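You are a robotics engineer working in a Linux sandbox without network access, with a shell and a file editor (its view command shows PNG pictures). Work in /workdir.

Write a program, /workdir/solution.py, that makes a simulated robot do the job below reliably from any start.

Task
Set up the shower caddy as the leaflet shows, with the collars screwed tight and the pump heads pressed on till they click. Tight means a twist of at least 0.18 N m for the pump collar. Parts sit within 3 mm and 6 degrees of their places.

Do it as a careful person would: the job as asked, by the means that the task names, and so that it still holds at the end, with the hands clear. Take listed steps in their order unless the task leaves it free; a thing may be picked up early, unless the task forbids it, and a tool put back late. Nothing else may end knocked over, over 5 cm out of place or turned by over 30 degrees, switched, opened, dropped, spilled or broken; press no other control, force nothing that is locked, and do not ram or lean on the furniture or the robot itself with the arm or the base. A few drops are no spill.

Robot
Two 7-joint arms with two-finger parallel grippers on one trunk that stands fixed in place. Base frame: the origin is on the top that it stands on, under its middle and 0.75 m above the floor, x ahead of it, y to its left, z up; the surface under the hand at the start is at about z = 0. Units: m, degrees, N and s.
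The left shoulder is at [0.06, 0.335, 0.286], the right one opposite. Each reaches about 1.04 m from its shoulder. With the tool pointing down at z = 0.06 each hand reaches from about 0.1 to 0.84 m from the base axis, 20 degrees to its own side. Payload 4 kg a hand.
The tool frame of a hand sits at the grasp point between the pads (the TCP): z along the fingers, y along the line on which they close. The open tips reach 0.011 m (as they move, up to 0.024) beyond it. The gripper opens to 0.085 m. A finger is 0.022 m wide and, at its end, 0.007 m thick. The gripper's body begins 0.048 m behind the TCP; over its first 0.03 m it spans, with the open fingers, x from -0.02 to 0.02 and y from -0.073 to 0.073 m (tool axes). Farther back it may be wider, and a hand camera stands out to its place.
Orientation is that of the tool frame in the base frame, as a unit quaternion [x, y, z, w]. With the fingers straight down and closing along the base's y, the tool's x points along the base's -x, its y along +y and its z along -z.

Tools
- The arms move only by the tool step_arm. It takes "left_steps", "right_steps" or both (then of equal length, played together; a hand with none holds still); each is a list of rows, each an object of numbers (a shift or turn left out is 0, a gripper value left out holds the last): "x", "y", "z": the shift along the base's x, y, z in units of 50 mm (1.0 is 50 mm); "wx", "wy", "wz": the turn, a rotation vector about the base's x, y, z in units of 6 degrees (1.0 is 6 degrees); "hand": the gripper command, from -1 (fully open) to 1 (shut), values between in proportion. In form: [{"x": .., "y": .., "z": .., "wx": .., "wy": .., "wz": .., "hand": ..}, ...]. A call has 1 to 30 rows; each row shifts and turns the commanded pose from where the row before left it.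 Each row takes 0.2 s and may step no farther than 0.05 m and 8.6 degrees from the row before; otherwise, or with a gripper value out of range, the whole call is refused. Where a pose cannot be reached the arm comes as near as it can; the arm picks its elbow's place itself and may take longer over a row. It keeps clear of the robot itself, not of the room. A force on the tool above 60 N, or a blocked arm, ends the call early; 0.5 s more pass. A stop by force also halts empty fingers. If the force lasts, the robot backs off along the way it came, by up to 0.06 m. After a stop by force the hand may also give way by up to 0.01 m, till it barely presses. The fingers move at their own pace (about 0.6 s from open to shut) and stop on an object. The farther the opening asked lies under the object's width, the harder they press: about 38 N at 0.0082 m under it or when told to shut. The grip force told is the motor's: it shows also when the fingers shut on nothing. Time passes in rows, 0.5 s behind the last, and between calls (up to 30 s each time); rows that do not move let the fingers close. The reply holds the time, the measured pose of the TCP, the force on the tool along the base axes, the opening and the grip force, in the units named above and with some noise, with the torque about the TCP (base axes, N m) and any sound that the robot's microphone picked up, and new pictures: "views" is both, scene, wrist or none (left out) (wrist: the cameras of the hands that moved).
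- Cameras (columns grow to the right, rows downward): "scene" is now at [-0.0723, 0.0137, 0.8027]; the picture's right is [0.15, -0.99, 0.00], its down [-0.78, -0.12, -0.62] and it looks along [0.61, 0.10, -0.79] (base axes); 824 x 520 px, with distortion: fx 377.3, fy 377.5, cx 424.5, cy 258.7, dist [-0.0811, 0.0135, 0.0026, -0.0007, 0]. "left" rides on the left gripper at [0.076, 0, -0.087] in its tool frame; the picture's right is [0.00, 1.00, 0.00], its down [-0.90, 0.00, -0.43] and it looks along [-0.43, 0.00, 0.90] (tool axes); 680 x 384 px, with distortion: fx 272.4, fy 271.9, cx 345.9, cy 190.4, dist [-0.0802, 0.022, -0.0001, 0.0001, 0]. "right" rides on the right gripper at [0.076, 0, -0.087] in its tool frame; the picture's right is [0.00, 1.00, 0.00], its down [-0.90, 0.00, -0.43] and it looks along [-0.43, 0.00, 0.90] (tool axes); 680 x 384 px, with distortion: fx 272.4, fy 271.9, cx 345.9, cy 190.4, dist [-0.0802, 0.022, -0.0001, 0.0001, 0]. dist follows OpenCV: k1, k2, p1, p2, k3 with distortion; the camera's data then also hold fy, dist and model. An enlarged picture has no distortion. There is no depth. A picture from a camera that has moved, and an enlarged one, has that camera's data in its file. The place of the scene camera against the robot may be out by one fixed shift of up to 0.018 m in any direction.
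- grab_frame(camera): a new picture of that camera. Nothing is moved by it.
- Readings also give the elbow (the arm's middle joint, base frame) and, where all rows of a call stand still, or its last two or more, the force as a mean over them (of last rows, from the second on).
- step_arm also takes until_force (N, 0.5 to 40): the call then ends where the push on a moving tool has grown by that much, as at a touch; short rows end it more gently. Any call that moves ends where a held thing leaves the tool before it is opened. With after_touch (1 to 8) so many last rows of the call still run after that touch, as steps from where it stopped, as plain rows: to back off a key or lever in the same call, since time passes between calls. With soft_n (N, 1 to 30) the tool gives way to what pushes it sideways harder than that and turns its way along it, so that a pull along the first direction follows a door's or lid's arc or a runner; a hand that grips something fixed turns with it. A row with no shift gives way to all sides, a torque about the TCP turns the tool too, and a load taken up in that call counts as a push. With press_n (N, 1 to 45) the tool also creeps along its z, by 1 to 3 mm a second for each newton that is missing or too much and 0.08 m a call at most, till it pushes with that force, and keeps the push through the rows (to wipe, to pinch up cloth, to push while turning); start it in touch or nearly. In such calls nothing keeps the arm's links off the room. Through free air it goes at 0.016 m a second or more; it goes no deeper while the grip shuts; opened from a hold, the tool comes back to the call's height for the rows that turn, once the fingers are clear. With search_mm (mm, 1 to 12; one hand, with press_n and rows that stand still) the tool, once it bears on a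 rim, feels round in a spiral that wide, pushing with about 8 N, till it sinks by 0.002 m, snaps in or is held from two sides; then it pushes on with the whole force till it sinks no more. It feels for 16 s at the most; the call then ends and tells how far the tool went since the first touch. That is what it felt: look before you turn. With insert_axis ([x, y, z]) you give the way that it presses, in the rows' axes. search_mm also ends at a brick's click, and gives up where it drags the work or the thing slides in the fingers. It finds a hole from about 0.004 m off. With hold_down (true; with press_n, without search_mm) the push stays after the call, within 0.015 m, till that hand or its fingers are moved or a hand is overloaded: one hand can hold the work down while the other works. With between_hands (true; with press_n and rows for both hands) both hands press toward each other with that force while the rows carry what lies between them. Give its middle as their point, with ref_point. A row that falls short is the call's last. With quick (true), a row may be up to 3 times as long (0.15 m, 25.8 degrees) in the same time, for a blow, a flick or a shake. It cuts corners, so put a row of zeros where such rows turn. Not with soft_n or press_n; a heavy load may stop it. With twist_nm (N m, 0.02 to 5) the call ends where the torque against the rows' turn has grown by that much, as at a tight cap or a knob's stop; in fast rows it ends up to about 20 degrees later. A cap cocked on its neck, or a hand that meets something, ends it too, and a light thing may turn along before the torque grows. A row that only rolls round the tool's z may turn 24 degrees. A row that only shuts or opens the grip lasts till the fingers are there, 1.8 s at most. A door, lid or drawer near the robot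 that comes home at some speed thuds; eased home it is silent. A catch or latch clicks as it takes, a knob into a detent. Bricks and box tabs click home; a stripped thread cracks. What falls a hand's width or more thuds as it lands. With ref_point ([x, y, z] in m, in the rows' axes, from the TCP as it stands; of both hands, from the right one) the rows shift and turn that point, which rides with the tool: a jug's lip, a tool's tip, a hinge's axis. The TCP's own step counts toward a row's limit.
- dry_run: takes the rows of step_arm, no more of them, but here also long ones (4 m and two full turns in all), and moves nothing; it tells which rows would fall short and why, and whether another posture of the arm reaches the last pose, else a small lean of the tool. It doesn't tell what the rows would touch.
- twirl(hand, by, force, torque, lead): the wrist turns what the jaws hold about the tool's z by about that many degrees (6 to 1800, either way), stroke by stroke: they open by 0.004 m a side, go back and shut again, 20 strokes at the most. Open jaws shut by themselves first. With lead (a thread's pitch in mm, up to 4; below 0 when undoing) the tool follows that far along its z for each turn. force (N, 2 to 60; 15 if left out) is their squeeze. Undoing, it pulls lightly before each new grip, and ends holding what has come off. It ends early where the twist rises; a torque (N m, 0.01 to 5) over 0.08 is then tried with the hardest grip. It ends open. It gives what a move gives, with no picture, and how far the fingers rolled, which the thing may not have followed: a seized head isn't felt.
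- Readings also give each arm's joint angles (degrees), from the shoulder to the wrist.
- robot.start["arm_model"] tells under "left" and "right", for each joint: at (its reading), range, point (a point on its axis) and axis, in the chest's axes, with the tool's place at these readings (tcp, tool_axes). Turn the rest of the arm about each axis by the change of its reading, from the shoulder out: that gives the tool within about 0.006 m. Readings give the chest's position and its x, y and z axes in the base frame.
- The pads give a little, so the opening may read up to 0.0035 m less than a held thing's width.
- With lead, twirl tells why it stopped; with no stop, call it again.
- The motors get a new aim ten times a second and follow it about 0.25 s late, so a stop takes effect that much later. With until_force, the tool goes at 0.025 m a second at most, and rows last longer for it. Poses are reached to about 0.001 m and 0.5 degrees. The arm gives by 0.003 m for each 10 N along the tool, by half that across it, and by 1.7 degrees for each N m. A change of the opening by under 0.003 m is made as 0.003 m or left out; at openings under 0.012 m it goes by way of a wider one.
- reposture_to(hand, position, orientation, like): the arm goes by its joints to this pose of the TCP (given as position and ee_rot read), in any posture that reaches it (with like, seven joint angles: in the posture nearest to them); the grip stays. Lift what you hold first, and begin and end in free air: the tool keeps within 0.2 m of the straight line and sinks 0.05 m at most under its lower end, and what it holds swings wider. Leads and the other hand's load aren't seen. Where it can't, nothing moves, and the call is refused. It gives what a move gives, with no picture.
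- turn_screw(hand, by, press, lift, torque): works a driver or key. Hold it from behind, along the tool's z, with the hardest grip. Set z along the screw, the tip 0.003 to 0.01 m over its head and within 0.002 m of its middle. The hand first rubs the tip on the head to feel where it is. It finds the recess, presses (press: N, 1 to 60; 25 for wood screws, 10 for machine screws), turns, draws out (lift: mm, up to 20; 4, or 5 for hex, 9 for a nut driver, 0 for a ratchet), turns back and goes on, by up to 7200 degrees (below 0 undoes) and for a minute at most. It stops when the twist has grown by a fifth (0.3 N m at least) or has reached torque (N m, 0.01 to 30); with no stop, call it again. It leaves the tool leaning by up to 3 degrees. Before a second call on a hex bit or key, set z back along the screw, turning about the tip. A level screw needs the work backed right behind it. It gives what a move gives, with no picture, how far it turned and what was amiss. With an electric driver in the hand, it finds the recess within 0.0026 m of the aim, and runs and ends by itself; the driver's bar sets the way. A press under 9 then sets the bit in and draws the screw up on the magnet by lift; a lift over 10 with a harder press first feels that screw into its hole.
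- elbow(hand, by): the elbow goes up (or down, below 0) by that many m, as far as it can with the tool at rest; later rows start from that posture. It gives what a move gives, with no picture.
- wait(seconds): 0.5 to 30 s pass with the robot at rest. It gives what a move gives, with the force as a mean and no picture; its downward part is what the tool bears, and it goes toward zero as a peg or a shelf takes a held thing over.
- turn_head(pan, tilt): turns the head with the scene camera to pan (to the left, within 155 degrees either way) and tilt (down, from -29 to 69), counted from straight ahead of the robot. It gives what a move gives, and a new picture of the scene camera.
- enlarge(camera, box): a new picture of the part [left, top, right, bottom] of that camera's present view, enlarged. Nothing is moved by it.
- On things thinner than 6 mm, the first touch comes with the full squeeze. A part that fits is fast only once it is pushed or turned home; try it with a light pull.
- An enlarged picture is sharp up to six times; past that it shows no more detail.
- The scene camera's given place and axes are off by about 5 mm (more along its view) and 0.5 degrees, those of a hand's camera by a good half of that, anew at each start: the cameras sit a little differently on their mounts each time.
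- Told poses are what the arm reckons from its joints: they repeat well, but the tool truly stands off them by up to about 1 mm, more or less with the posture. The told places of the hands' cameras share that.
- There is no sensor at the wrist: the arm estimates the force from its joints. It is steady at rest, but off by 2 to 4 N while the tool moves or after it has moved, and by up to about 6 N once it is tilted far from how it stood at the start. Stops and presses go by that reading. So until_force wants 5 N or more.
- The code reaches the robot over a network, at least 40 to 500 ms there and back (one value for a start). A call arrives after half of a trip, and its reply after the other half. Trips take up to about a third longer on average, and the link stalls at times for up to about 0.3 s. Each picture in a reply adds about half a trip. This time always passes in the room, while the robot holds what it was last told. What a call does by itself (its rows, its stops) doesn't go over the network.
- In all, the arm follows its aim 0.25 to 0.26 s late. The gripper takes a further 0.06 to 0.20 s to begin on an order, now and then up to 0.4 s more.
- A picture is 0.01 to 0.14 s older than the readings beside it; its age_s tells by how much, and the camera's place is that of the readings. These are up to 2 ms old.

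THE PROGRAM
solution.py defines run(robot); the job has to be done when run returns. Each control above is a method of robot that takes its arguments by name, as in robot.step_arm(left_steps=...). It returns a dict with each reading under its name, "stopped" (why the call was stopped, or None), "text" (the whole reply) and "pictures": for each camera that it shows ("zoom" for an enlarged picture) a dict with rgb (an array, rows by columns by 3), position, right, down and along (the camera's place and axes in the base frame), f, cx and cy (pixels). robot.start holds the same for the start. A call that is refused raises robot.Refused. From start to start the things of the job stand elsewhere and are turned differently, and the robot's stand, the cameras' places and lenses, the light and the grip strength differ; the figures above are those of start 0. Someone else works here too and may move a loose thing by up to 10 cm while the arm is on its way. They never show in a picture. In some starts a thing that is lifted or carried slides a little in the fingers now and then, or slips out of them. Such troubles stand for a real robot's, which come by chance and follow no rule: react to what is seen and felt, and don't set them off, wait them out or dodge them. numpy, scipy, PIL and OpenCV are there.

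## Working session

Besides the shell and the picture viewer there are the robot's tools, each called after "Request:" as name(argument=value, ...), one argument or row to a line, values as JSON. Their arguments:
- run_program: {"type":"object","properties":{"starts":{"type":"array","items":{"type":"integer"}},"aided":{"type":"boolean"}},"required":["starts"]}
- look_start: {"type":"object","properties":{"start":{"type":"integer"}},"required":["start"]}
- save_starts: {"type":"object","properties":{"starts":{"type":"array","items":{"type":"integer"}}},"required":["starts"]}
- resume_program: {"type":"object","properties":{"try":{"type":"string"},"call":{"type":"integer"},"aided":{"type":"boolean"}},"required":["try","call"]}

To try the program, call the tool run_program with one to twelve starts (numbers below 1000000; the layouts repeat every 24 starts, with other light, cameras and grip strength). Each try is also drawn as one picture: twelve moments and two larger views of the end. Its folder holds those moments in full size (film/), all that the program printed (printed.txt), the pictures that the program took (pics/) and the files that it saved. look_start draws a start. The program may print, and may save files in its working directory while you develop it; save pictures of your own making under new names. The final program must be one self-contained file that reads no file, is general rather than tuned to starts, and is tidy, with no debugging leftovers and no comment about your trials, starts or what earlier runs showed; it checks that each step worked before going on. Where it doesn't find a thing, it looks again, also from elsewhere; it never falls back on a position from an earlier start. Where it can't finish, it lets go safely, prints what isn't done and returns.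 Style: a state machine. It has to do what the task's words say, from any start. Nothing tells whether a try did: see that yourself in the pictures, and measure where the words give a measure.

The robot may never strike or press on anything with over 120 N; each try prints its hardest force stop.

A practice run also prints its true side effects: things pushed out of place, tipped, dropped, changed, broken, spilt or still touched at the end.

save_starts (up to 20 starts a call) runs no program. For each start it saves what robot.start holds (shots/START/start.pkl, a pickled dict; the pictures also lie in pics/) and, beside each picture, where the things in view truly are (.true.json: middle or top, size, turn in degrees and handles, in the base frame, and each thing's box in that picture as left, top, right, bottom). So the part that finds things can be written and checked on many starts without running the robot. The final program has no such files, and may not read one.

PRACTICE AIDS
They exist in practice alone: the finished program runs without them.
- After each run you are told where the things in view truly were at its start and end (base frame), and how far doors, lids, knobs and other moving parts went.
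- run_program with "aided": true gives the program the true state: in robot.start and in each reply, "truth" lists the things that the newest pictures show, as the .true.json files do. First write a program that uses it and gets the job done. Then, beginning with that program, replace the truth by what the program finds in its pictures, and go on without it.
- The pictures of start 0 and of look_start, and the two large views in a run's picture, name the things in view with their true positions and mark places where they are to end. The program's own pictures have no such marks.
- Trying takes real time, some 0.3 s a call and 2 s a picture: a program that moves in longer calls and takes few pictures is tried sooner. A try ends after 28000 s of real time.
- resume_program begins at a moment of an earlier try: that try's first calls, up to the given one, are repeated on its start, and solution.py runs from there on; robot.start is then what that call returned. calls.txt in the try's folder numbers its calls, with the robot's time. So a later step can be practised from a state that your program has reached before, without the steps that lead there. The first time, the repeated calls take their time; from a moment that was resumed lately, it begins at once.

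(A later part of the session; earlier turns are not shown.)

```bash
cd /workdir && sed -n 331,600p src/h_job.py
```

```text
            if space.room(raised(tool, np.linspace(step.slack / 2, step.entry, 4)), arm.width) < 0.3:
                raise Setback("it has slid too far in the fingers")
            arm.straight(raised(tool, step.entry), 0.01)
        return State.LOWER

    @property
    def height(self):
        """How far the held part still is above the place where it is let go."""
        return (self.part.pose - self.target)[2, 3]

    def lower(self):
        arm, step, tool = self.move.arm, self.step, self.target @ inverse(self.move.arm.hold)
        arm.heard = ""
        if not arm.feel(raised(tool, step.entry - 0.005), -Z):
            arm.feel(raised(tool, -0.003), -Z)
        if self.height > step.slack and arm.has_load:
            arm.push_down(10, 1, slant=0, search_mm=4)
            arm.ease(slant=0)
        arm.check_load()
        if step.fastening is State.PRESS:
            return State.PUSH
        if self.height > step.slack:
            arm.straight(raised(arm.tool, step.entry - self.height), 0.015)
            raise Setback("it does not go in")
        return State.RELEASE

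    def push(self):
        arm = self.move.arm
        for force in range(18, 43, 4):
            if "snap" not in arm.heard and self.height > -CLICK - 2 * MM:
                arm.push_down(force, 1)
        self.step.fast = "snap" in arm.heard
        arm.ease()
        return State.RELEASE

    def release(self):
        leave, slid = self.move.leave, max(-self.height, 0)
        self.step.part = self.part
        self.world.placed.append(self.part)
        self.part.pose = self.resting_pose
        self.let_go(self.move.arm, replace(leave, back=leave.back + slid))
        return State.CENTRE if self.step.free else State.CHECK

    def centre(self):
        step, part, world = self.step, self.step.part, self.world
        for _ in range(2):
            world.look(part.middle, 0.085, 0.2, (10, 22), [self.move.arm], variety=3, ignore=[part])
        seat = self.seen_seat(world.views)
        finding = world.sight(part, world.views, (2, 2, 0.3, 0.3, 0.3, 3), ringed(part.pose, 3 * MM))
        miss = (finding.pose - seat)[:3, 3] * (1, 1, 0)
        if not finding.fits or norm(miss) < min(1.2 + 0.2 * step.tries, 2) * MM:
            return State.CHECK
        world.placed.remove(part)
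        part.pose, step.part, step.miss = finding.pose, None, np.clip(step.miss + 0.7 * miss, -2.5 * MM, 2.5 * MM)
        raise Setback("it is off the middle")

    def verdict(self, pose):
        """The state that follows if the step's part is at this pose; None if it is out of its place."""
        step, off = self.step, inverse(self.seat) @ pose
        if step.kind.sits(pose, self.seat) and (step.fast or not step.fastening):
            return State.CHOOSE
        leaning = angle_between(off[:3, 2], Z) > (35 if step.fastening is State.PRESS else 6)
        if not step.fastening or leaning or norm(off[:2, 3]) > 4 * MM or not -3 * MM < off[2, 3] < step.drop + 5 * MM:
            return None
        if step.fastening is State.PRESS and step.fast and abs(heading(off[:3, 0])) > 3:
            return State.TURN
        return step.fastening

    def check(self):
        step, part, world = self.step, self.step.part, self.world
        part.pose = self.resting_pose
        middle, radius = part.middle, 1.2 * part.shape.radius + 0.02
        arm = min(self.rig.arms, key=lambda arm: norm(arm.tool[:3, 3] - middle))
        if norm(arm.tool[:3, 3] - middle) < 0.15:
            world.views.append(self.rig.shoot(arm, dome(middle, radius)))
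        else:
            world.look(middle, radius, 0.25, (10, 22, 33, 45), ignore=[part])
        world.views.append(self.rig.glance(dome(middle, radius)))
        starts = [part.pose @ at(yaw=yaw) for yaw in (range(-24, 25, 6) if step.fastening is State.PRESS else [0])]
        finding = world.sight(part, world.views[-2:], (1.5, 1.5, 1.5, 3, 3, 3), starts)
        state = self.verdict(finding.pose) if finding.fits else None
        if state is (step.fastening if step.fastening and not step.fast else State.CHOOSE):
            part.pose = finding.pose
        else:
            world.examine(part)
            found, part.pose = part.pose, self.resting_pose
            world.track_caddy(world.views[-3:-1] + [self.rig.glance(dome(world.caddy.middle, 0.19))])
            part.pose = found
            state = self.verdict(part.pose) if part.sure else None
        stuck = state is not State.CHOOSE and (step.fast or self.covered(step))
        step.tries += stuck
        step.flawed = stuck and (not state or step.tries > TRIES / 2)
        if step.flawed:
            state = State.CHOOSE
        if not state:
            world.placed.remove(part)
            part.last, step.part = self.resting_pose, None
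            raise (Setback if part.sure else Mishap)("it does not sit in its place")
        if state is State.CHOOSE:
            part.pose, part.sure, step.done = self.seat, True, True
        return state

    def reach_over(self, place, depth, count, opening):
        """Bring the handier hand over a place, in one of count turns; gives it and its pose with the tips at depth."""
        tools = backed(place @ yawed(count) @ frame(rotation=DOWN), tip_reach(opening) - depth)
        options = [(cost + abs(arm.kinematics.solve(tool)[0][6]) / 100 + 3 * arm.error(tool), arm, tool)
                   for arm in self.rig.arms for tool, cost in zip(tools, posture_cost(arm.kinematics, tools))]
        for _, arm, tool in sorted(options, key=lambda option: option[0])[:8]:
            if self.world.travel(arm, raised(tool, 0.05 if opening > SHUT else 0.02), opening):
                self.world.views, arm.heard = [], ""
                return arm, tool
        raise Setback("there is no way to get at it")

    def tighten(self):
        step, opening = self.step, 0.05
        arm, tool = self.reach_over(raised(self.seat, 0.012), 0, 24, opening)
        if not arm.feel(tool, -Z, force=8):
            for by in [-540] * step.fast + [720] * 3:  # one that is fast too high up is undone first
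                text = arm.call("twirl", hand=arm.name, by=by, force=20, torque=TWIST, lead=3 if by > 0 else -3)["text"]
                step.fast = by > 0 and "rose to the torque" in text
                arm.grip(opening)
                if step.fast:
                    break
                arm.straight(frame(tool[:3, 3], arm.tool[:3, :3]))
        arm.straight(raised(arm.tool, 0.05), 0.015)
        if not step.fast:
            raise Setback("it does not get tight")
        return State.CHECK

    def press(self):
        step = self.step
        arm, tool = self.reach_over(raised(self.seat, HEAD_TOP + CLICK), 0, 12, SHUT)
        if arm.feel(raised(tool, -CLICK - 0.003), -Z):
            for force in (30, 45, 45):
                if "snap" not in arm.heard:
                    arm.push_down(force, 2)
            step.fast = step.fast or "snap" in arm.heard or (tool - arm.tool)[2, 3] > CLICK - MM
            arm.ease()
        arm.step(as_rows(arm.tool, paced(arm.tool, raised(arm.tool, 0.01), stride=0.004)))
        arm.straight(raised(tool, 0.018), 0.01, opening=0.04)
        if not step.fast:
            raise Setback("it does not click")
        return State.CHECK

    def turn(self):
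        yaw, opening = heading((inverse(self.seat) @ self.step.part.pose)[:3, 0]), 0.04
        arm, tool = self.reach_over(raised(self.seat, HEAD_TOP) @ at(yaw=yaw), 0.012, 2, opening)
        if not arm.feel(tool, -Z, force=8):
            arm.grip(0)
            arm.step(as_rows(arm.tool, paced(arm.tool, arm.tool @ at(yaw=yaw))) + [{}, {}])
            arm.grip(opening)
        arm.straight(raised(arm.tool, 0.025), 0.015)
        return State.CHECK

    def set_down(self):
        arm, part, world = self.holder, self.holder.load, self.world
        places = list(resting_places(part, world.table, world.obstacles(part)))
        for fall, poses in itertools.product((0, 0.012, 0.03), places):
            for move in self.moves_in_hand(raised(poses, fall), 0.02)[:3]:
                if world.travel(arm, move.leave.above):
                    arm.feel(raised(move.leave.tool, -0.005), -Z)
                    self.let_go(arm, move.leave)
                    part.last, part.sure = part.pose, False
                    raise Mishap("it had to be put down")
        if self.given_up:  # it goes down where it is, till it rests on something
            arm.feel(raised(arm.tool, -arm.tool[2, 3]), -Z)
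            self.let_go(arm, self.held_station())
        raise Setback("there is no free place to put it down")

    def recover(self):
        for arm in self.rig.arms:
            if arm.load:
                arm.grip(0)
                if not arm.has_load:
                    arm.load.lose()
                    arm.load, self.disturbed = None, True
        if self.holder:
            self.world.park(self.rig.other(self.holder))
            if self.given_up or self.fumbles > 3:
                return State.SET_DOWN
        if self.given_up:
            return State.FINISH
        return State.TAKE_STOCK if self.disturbed else State.PLAN if self.holder else State.CHOOSE

    def doubt_placed_parts(self):
        """Reopen the steps whose parts the latest pictures do not show in their seats."""
        for step in self.steps:
            if step.done and not self.covered(step):
                finding = self.world.sight(step.part, self.world.views, (1.5, 1.5, 1.5, 2, 2, 2))
                step.done = finding.seen < 0.3 or finding.fits and step.kind.sits(finding.pose, step.part.pose)

    def take_stock(self):
        world = self.world
        world.review()
        self.doubt_placed_parts()
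        for part in self.loose_parts:
            finding = part.sure and world.sight(part, world.views, (2, 2, 1, 2, 2, 3))
            if finding and finding.seen > 0.3 and not finding.fits:
                part.last, part.sure = part.pose, False
        for part in sorted(self.loose_parts, key=lambda part: -part.shape.radius):
            if not (part.sure or self.seek(part) or self.holder or self.uncovered) and world.leaflet.pose[2, 2] < 0.5:
                return State.UNCOVER
        self.disturbed = False
        return State.PLAN if self.holder else State.CHOOSE

    def uncover(self):
        world, stand, opening = self.world, self.world.leaflet, 0.025
        takes = sorted(take for arm in self.rig.arms
                       for take in self.kinds["leaflet"].takes(world.space(arm, stand), stand.pose).each_grip())
        take = next((take for take in takes if world.travel(take.arm, take.clear, opening)), None)
        if take is None:
            raise Setback("there is no way to the leaflet's stand")
        arm, before = take.arm, stand.pose
        world.first_view.robot += stand.solids
        for part in self.loose_parts:
            if part.pose is None and part.last is None:  # to be sought first where the edge of the stand's foot lay
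                part.last = before @ frame(stand.shape.hull[:, 0].min() * X)
        hinge = before @ frame(stand.shape.hull[stand.shape.hull[:, 2].argmax()])
        shift = frame(NUDGE * unit(before[:3, 2] * (1, 1, 0)))
        up, down = (hinge @ frame(rotation=turn(Y, tilt)) @ inverse(hinge) @ take.tool for tilt in (-6, 6))
        if not arm.feel(take.tool, take.tool[:3, 2], force=8):
            arm.grip(0)
            self.uncovered = arm.width > 0.5 * MM
            stops = [arm.tool, up, shift @ up, shift @ down]
            for first, last in zip(stops, stops[1:]):
                arm.step(as_rows(first, dense(first, last)), until_force=12)
            stand.pose = arm.tool @ inverse(take.tool) @ before
        self.let_go(arm, replace(take, opening=opening))
        world.park(arm)
        for _ in range(3):
            world.look(stand.middle, stand.shape.radius, 0.45, (15, 28, 40), ignore=[stand])
        stand.pose = world.sight(stand, world.views, (8, 8, 5, 2, 2, 3), reaches=(20, 12, 6, 3, 2)).pose
        return State.TAKE_STOCK

    def inspect(self):
        world = self.world
        world.views = []
        for _ in range(3):
            world.look(world.caddy.middle + 0.04 * Z, 0.19, 0.36, (22, 33, 45), ignore=[world.caddy, *world.placed])
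        world.track_caddy(world.views)
        self.doubt_placed_parts()
        self.inspected = True
        return State.CHOOSE

    def finish(self):
        self.world.park_both()
        return State.DONE


def run(robot):
    job, state = Job(robot), State.SURVEY
    while state is not State.DONE:
        try:
            state = getattr(job, state.name.lower())()
        except (Setback, robot.Refused, ValueError) as setback:
            state = job.after(setback)
    undone = [step.kind.name for step in job.steps if step.flawed or not step.done]
    print("not done: " + ", ".join(undone) if undone else "the caddy is set up")
```

```bash
cd /workdir && cat src/g_world.py
```

```text
# -------------------------------------------------- what is known of the table

CEILING = Solids(frame((0.5, 0, 0.135)), (0.9, 0.9, 0.135), [False])  # over all things, till the tall ones are known
MEMORY = 22  # how many pictures a search keeps


def levelled(pose, height):
    return frame(np.r_[pose[:2, 3], height], turn(Z, heading(pose[:3, 0])))


class World:
    """The things on the table, and the ways and looks that keep them known."""

    def __init__(self, rig, parts):
        self.rig, self.parts = rig, parts
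        self.caddy = Thing("caddy", caddy_shape(), UPRIGHT)
        self.rack = Thing("rack", rack_shape(), UPRIGHT)
        self.tray = Thing("tray", tray_shape(), UPRIGHT)
        self.leaflet = Thing("leaflet", leaflet_shape(), np.array([np.eye(3), turn(Y, -99.5)]))
        self.tub = Thing("tub", tub_shape(), UPRIGHT)
        self.fixtures = [self.caddy, self.rack, self.tray, self.leaflet, self.tub]
        self.placed = []  # the parts that ride with the caddy
        self.views = []  # pictures taken since anything was last moved
        self.unknown, self.table = CEILING, None
        self.first_view = None  # the scene before anything was touched

    def others(self, *things):
        return [thing for thing in self.fixtures + self.parts if thing.pose is not None and thing not in things]

    def obstacles(self, *without):
        return solids_of(self.others(*without)) + self.unknown + self.rig.body

    def space(self, arm, *without):
        """The room that an arm has once the other is parked."""
        other = self.rig.other(arm)
        return Space(arm, self.obstacles(*without) + other.solids_at(other.home))

    def move_caddy(self, pose):
        for part in self.placed:
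            part.pose = pose @ inverse(self.caddy.pose) @ part.pose
        self.caddy.pose = pose

    def park(self, arm):
        if arm.parked:
            return
        if not self.travel(arm, arm.home, tries=200):
            if arm.load or arm.feel(raised(arm.tool, max(0.38 - arm.tool[2, 3], MM)), Z):
                raise Setback(f"the {arm.name} arm has no clear way back")
            arm.reposture(arm.home)
        elif np.abs(arm.joints - arm.kinematics.solve(arm.home)[0]).max() > 25:
            with contextlib.suppress(arm.robot.Refused):
                arm.reposture(arm.home)

    def park_both(self):
        for arm in sorted(self.rig.arms, key=lambda arm: (bool(arm.load), arm.tool[2, 3])):
            self.park(arm)

    def travel(self, arm, goal, opening=None, tries=40):
        """Go to a pose round all known things; the other arm parks if it is idle. False if there is no way."""
        other = self.rig.other(arm)
        if goal is not arm.home and not other.load:
            self.park(other)
        if opening and abs(opening - arm.width) > 3 * MM and self.space(arm).room(arm.tool[None], opening) < 1:
            self.park(arm)  # the fingers have no room to open or shut where they are
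        arm.raise_elbow(0.02)
        load = apply(arm.hold, arm.load.shape.cloud) if arm.load else np.zeros((0, 3))
        space = Space(arm, self.obstacles(arm.load) + other.solids)
        route = plan_route(space, arm.tool, arm.joints, goal, opening or arm.opening, load, tries)
        if route:
            for poses in route.legs or [[]]:
                arm.follow(poses, opening)
                arm.raise_elbow(0.04)
        return bool(route)

    def look(self, middle, radius, distance, slants, arms=None, probes=None, variety=0.0, ignore=()):
        """Add a picture of a place from a new side."""
        probes = dome(middle, 0.4 * radius) if probes is None else probes
        taken = [view.pose for view in self.views if norm(view.eye - middle) < 1.3 * distance
                 and view.contains(view.project(probes)[0]).mean() > 0.7]
        arms = arms or [arm for arm in self.rig.arms if arm.load] or self.rig.arms
        busy = sum((arm.solids for arm in self.rig.arms if arm.load and arm not in arms), Solids())
        hiders = solids_of(self.others(*ignore)) + self.rig.body + busy
        options = (viewpoints(arm, self.space(arm, arm.load) + busy.grown(0.02), hiders, middle, probes, distance, slants,
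                              taken, variety) for arm in arms)
        for _, arm, tool in itertools.islice(heapq.merge(*options, key=lambda option: option[0]), 8):
            if self.travel(arm, tool, None if arm.load else OPEN, tries=10):
                self.views.append(self.rig.shoot(arm, dome(middle, radius)))
                return

    def find_fixture(self, thing, views, count, rejected=()):
        """The best finding of a fixture on the table, clear of the others and of some rejected places, or None."""
        others, clear = self.others(thing), 0.35 * np.ptp(thing.shape.hull[:, :2], axis=0).min()

        def barred(points):
            taken = (solids_of(others).distances(points * (1, 1, 0)) < clear).any(0)
            return taken | close_to(points, rejected, clear) | (self.table.inset(points) < 0.02)

        return find(thing, views, others, self.table, count, barred, [] if thing.last is None else [thing.last])

    def place_flat_fixtures(self, views, count):
        for thing in self.fixtures:
            thing.lose()
        for thing in self.fixtures[:3]:
            finding = self.find_fixture(thing, views, count)
            if finding is None:
                raise Setback(f"the {thing.name} is not to be seen")
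            thing.pose = finding.pose

    def place_obstacle(self, thing, overview, enough):
        """Try the likely places of a thing in turn, with a hand's look at each, till its edges fit well enough."""
        findings, rejected = [], []
        for attempt in range(8):
            finding = self.find_fixture(thing, self.views + [overview], 8, rejected)
            if finding is None:
                break
            findings.append(finding)
            if finding.support > enough:
                break
            middle = apply(finding.pose, thing.shape.middle)
            if attempt % 2:
                rejected.append(middle)
            else:
                self.look(middle, thing.shape.radius + 0.08, 0.48, (3, 15, 28, 40))
        if not findings:
            raise Setback(f"the {thing.name} is not to be seen")
        thing.pose = max(findings, key=lambda finding: finding.support).pose

    def calibrate(self, views, hiders=Solids(), **options):
        flat = self.fixtures[:3]
        for thing, pose in zip(flat, calibrate([(t.shape, t.pose) for t in flat], views, hiders, **options)):
            thing.pose = pose

    def survey_fixtures(self):
        """Find the caddy, the boards and what else stands about, and correct the cameras' mounts by them."""
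        rig, flat = self.rig, self.fixtures[:3]
        self.views, self.unknown, overview = [], CEILING, rig.overview()
        self.tray.shape = tray_shape(stocked=True)
        rig.scene.balance([overview], RANDOM.uniform((0.1, -0.55, 0), (0.7, 0.55, 0), (6000, 3)))
        self.table = Table(overview)
        self.place_flat_fixtures([overview], 5)
        rough = [thing.middle * (1, 1, 0) + 0.03 * Z for thing in flat]
        first_guess, glances = self.caddy.pose, [rig.glance(dome(place, 0.19)) for place in rough]
        glances += [rig.shoot(arm, dome(arm.kinematics.shoulder * (2, 1.5, 0), 0.3)) for arm in rig.arms]
        for arm, board in zip(rig.arms, sorted(rough[1:], key=lambda place: -place[1])):
            for place, slants in ((rough[0], (3, 12, 22)), (board, (3, 12, 22)), (board, (25, 33)), (board, (25, 33))):
                self.look(place, 0.17, 0.48, slants, [arm], ignore=flat)
            arm.camera.balance([view for view in self.views if view.camera is arm.camera], self.table.bare)
        self.place_flat_fixtures(self.views, 4)
        self.calibrate(self.views)
        rig.scene.mount[:3, 3] += overview.told[:3, :3].T @ (self.caddy.pose - first_guess)[:3, 3]
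        self.calibrate(self.views + [overview], reaches=(16, 12, 8, 5, 3))
        self.views += glances
        self.calibrate(self.views)
        self.table, self.first_view = Table(overview), overview
        self.place_obstacle(self.leaflet, overview, 0.55)
        self.place_obstacle(self.tub, overview, SURE)
        for thing in flat:
            search = Search(thing, self.views, Surroundings(thing.shape, self.others(thing)), thing.middle, 0.01)
            if search.polished(thing.pose).support < 0.5:
                raise Setback(f"the {thing.name} is not where it seemed to be")
        self.unknown = Solids(frame((0.5, 0, 0.08)), (0.9, 0.9, 0.08), [False])
        for arm in rig.arms[::-1]:
            for _ in range(3):
                self.look(self.caddy.middle, 0.17, 0.32, (10, 22, 33), [arm], variety=3, ignore=flat)
        self.calibrate(self.views)
        self.tray.shape = tray_shape()

    def survey_parts(self):
        """Note where the parts are: those with holders by their holders, the others by their looks."""
        holders = {"tube": [self.rack.pose @ at(0, y, 116) for y in (-75, 0, 75)],
                   "head": [self.rack.pose @ at(125, y, 22) for y in (-75, 0, 75)]}
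        slots = [self.tray.pose @ at(0, y, 4, 90) for y in (-75, 0, 75)]
        for part in self.parts:
            if part.name in holders:
                part.pose, part.sure = holders[part.name].pop(), True
            elif part.name.endswith("plate"):
                around = Surroundings(part.shape, self.others())
                findings = [Search(part, self.views, around, apply(slot, part.shape.middle), 0.005).judge(slot)
                            for slot in slots]
                part.pose, part.sure = max(findings, key=lambda finding: finding.colour).pose, True
        for part in sorted(self.parts, key=lambda part: (part.name == "collar", -part.shape.radius)):
            if part.pose is None:
                self.note(part, find(part, self.views, self.others(), self.table, 8))
        self.unknown = Solids()
        self.first_view.robot += solids_of(self.parts)  # these hide what lay behind them
        for arm in self.rig.arms:
            for x in (-80, 100):
                self.look(apply(self.caddy.pose, np.array([x, 0, CADDY_TOP]) * MM), 0.11, 0.2, (10, 22, 33), [arm],
                          variety=3, ignore=[self.caddy])
        self.calibrate(self.views, solids_of(self.others(*self.fixtures[:3])), reaches=(3, 2, 1.5, 1.5))

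    def review(self):
        """Start afresh with the scene camera's pictures of the caddy and the boards, the arms out of the way."""
        self.park_both()
        self.views = [self.rig.glance(dome(thing.middle, 0.19)) for thing in self.fixtures[:3]]
        self.track_caddy(self.views)

    def track_caddy(self, views):
        """Follow the caddy's small shifts. It counts as having slid farther only where that fits clearly better."""
        caddy = self.caddy
        near = self.sight(caddy, views, (1.5, 1.5, 0.5, 0.1, 0.1, 0.5))
        far = self.sight(caddy, views, (5, 5, 0.5, 0.1, 0.1, 2), [near.pose @ at(x) for x in (-18, -12, -6, 6, 12, 18)])
        finding = far if far.support > near.support + 0.08 else near
        if finding.support < 0.3 and finding.seen > 0.03:
            self.relocate_caddy()
            raise Setback("the caddy is not where it was")
        self.move_caddy(levelled(finding.pose, 0))

    def relocate_caddy(self):
        """Find the caddy anew, with all that it holds."""
        self.views, riders = [], [self.caddy, *self.placed]
        self.unknown = Solids(frame(self.caddy.middle), (0.27, 0.27, 0.16), [True])
        try:
            for slants in ((3, 12, 22), (22, 33), (22, 33)):
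                self.look(self.caddy.middle, 0.27, 0.45, slants, ignore=riders)
        finally:
            self.unknown = Solids()
        finding = find(self.caddy, self.views, self.others(*riders), self.table, 4)
        if finding is None or finding.support < 0.2:
            raise Setback("the caddy is not to be seen")
        self.move_caddy(levelled(finding.pose, 0))

    def note(self, part, finding):
        plausible = finding is not None and finding.plausible
        part.pose = finding.pose if plausible else None
        part.sure = plausible and finding.support > (SURE if finding.score > part.shape.chance_score else 0.6)

    def examine(self, part):
        """Look at a supposed part closely from two sides, and from a third if need be, and find its pose anew."""
        middle, radius, poses = part.middle, part.shape.radius, [part.pose]
        self.look(middle, 1.3 * radius + 0.015, 0.22 + radius, (3, 12, 22, 33), ignore=[part])
        for slants in ((22, 33, 45), (22, 33, 45, 55)):
            self.look(middle, 1.3 * radius + 0.015, 0.22 + radius, slants, ignore=[part])
            self.views.append(self.rig.glance(dome(middle, 1.3 * radius)))
            search = Search(part, self.views, Surroundings(part.shape, self.others(part)), middle, max(0.25 * radius, 0.008))
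            poses += [search.best(poses[-1:]).pose] + [search.best(heed=heed).pose for heed in (1, 0.4, 0.1)]
            finding = max(map(search.polished, poses), key=lambda finding: finding.merit)
            if not finding.plausible or finding.support > SURE + 0.13:
                break
            poses = [finding.pose]
        self.note(part, finding)

    def unseen(self, hints):
        """Points of the table that no picture shows, with how likely a lost part is to lie at each."""
        grid = np.array(list(itertools.product(spaced(0.05, 1.0, 0.02), spaced(-0.8, 0.8, 0.02), [0.02, 0.045])))
        solids = solids_of(self.others()) + self.rig.body
        grid = grid[(self.table.inset(grid) > 0) & (solids.distances(grid).min(0) > 0.005)]
        worth = np.max([np.exp(-norm((grid - hint)[:, :2]) / 0.12) for hint in hints], 0)
        for view in self.views:
            pixels, depths = view.project(grid)
            shown = view.contains(pixels, 10) & (view.focal[0] / depths > 600)
            shown[shown] = ~(solids + view.robot).hide(view.eye, grid[shown])
            worth[shown] *= 0.1
        return grid, worth

    def explore(self, hints):
        """Look at the likeliest stretch of the table that has not been seen."""
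        grid, worth = self.unseen(hints)
        near = norm(grid[:, None] - grid[np.argsort(-worth)[:150]]) < 0.11
        best = near[:, (worth @ near).argmax()]
        probes = grid[RANDOM.choice(np.flatnonzero(best), 40, p=worth[best] / worth[best].sum())]
        self.look(probes.mean(0), 0.18, 0.38, (3, 15, 28, 42), probes=probes)
        self.views = self.views[-MEMORY:] + [self.rig.glance(dome(probes.mean(0), 0.2))]

    def seek(self, part, seats):
        """Make sure of a missing or doubtful part: where it was, where it may have fallen, then where no one looked."""
        if part.pose is not None:
            self.examine(part)
            if part.sure:
                return True
        part.pose, rejected = None, []
        self.park_both()
        if part.last is None:
            hints, guesses, still = [self.rack.middle, self.tray.middle], [], nowhere
        else:
            hints, guesses = [part.last[:3, 3] * (1, 1, 0)], [part.last, *seats]
            still = unchanged(self.first_view, self.rig.overview(), solids_of(self.others()))
        self.views += [self.rig.glance(dome(hint, 0.2)) for hint in hints]

        def barred(points):
            return still(points) | close_to(points, rejected, 0.02)

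        for _ in range(10):
            self.note(part, find(part, self.views, self.others(), self.table, 6, barred, guesses))
            if part.pose is not None:
                rejected.append(part.middle)
                self.examine(part)
                if part.sure:
                    return True
            part.pose = None
            self.explore(hints)
        return False

    def sight(self, thing, views, doubt, starts=None, axes=None, reaches=(4, 2.5, 1.5, 1.2)):
        """The best fit of a thing to some pictures, starting from where it should be or from each of some poses."""
        shape, around = thing.shape, Surroundings(thing.shape, self.others(thing))
        trials = [(thing.pose, reaches[-2:])] + [(start, reaches) for start in ([thing.pose] if starts is None else starts)]
        poses = [refine(shape, start, views, around.solids, doubt, steps, axes) for start, steps in trials]
        (support, seen), pose = max(((edge_support(shape, pose, views, around.solids), pose) for pose in poses),
                                    key=lambda pair: pair[0])
        finding = Search(thing, views, around, apply(pose, shape.middle), 0.002).judge(pose)
        return replace(finding, support=support, seen=seen)

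    def check_way_up(self, part, views):
        """Catch a part that has been taken for its likeness on its head."""
        if upset_odds(part.shape, part.pose, views, solids_of(self.others(part))) > UPSET:
            part.pose = part.pose @ part.shape.upset
            for arm in self.rig.arms:
                if arm.load:
                    arm.hold = inverse(arm.tool) @ part.pose
            raise Setback("it is the other way up")

    def fit_load(self, arm, views, wobble):
        """How the load sits in the fingers. It counts as having slid only where that fits clearly better."""
        part, axes, play = arm.load, arm.tool[:3, :3], (3, 0.4 + wobble / 10, 3, wobble, 5, wobble)
        firm = self.sight(part, views, np.full(6, 0.3), axes=axes, reaches=(2, 1.5, 1.2))
        slides = np.array([(x, 0, z, 0, tilt, 0) for x, z, tilt in
                           itertools.product((-6, 0, 6), (-6, 0, 5, 10, 16), (-8, 0, 8))])
        slides = slides + RANDOM.normal(size=slides.shape) * (0, 0, 0, wobble, 0, wobble / 2)
        pad = at(z=tip_reach(arm.opening) / MM - 8)
        starts = arm.tool @ nudged(pad, slides * np.repeat([MM, np.radians(1)], 3)) @ inverse(pad) @ arm.hold
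        loose = self.sight(part, views, play, [part.pose, *starts], axes)
        loose = self.sight(part, views, play, [loose.pose], axes, (2, 1.5, 1.2))
        return loose if loose.support > firm.support + 0.06 else firm

    def sight_load(self, arm, views, wobble, wary):
        """Measure the load in the fingers; in any doubt the other hand's camera looks at it too, from two sides."""
        part, other = arm.load, self.rig.other(arm)
        finding, cloud, radius = self.fit_load(arm, views, wobble), apply(part.pose, part.shape.cloud), part.shape.radius
        if wary or finding.support < SURE + 0.05 or norm(apply(finding.pose, part.shape.cloud) - cloud).max() > 3 * MM:
            views = self.views = list(views)
            for _ in range(2):
                self.look(part.middle, 1.2 * radius + 0.02, 0.24 + radius, (45, 60, 72), [other], thinned(cloud, 30),
                          ignore=[part])
            self.park(other)
            finding = self.fit_load(arm, views, wobble)
        part.pose, arm.hold = finding.pose, inverse(arm.tool) @ finding.pose
        if finding.support > SURE:
            self.check_way_up(part, views)
        return finding
```

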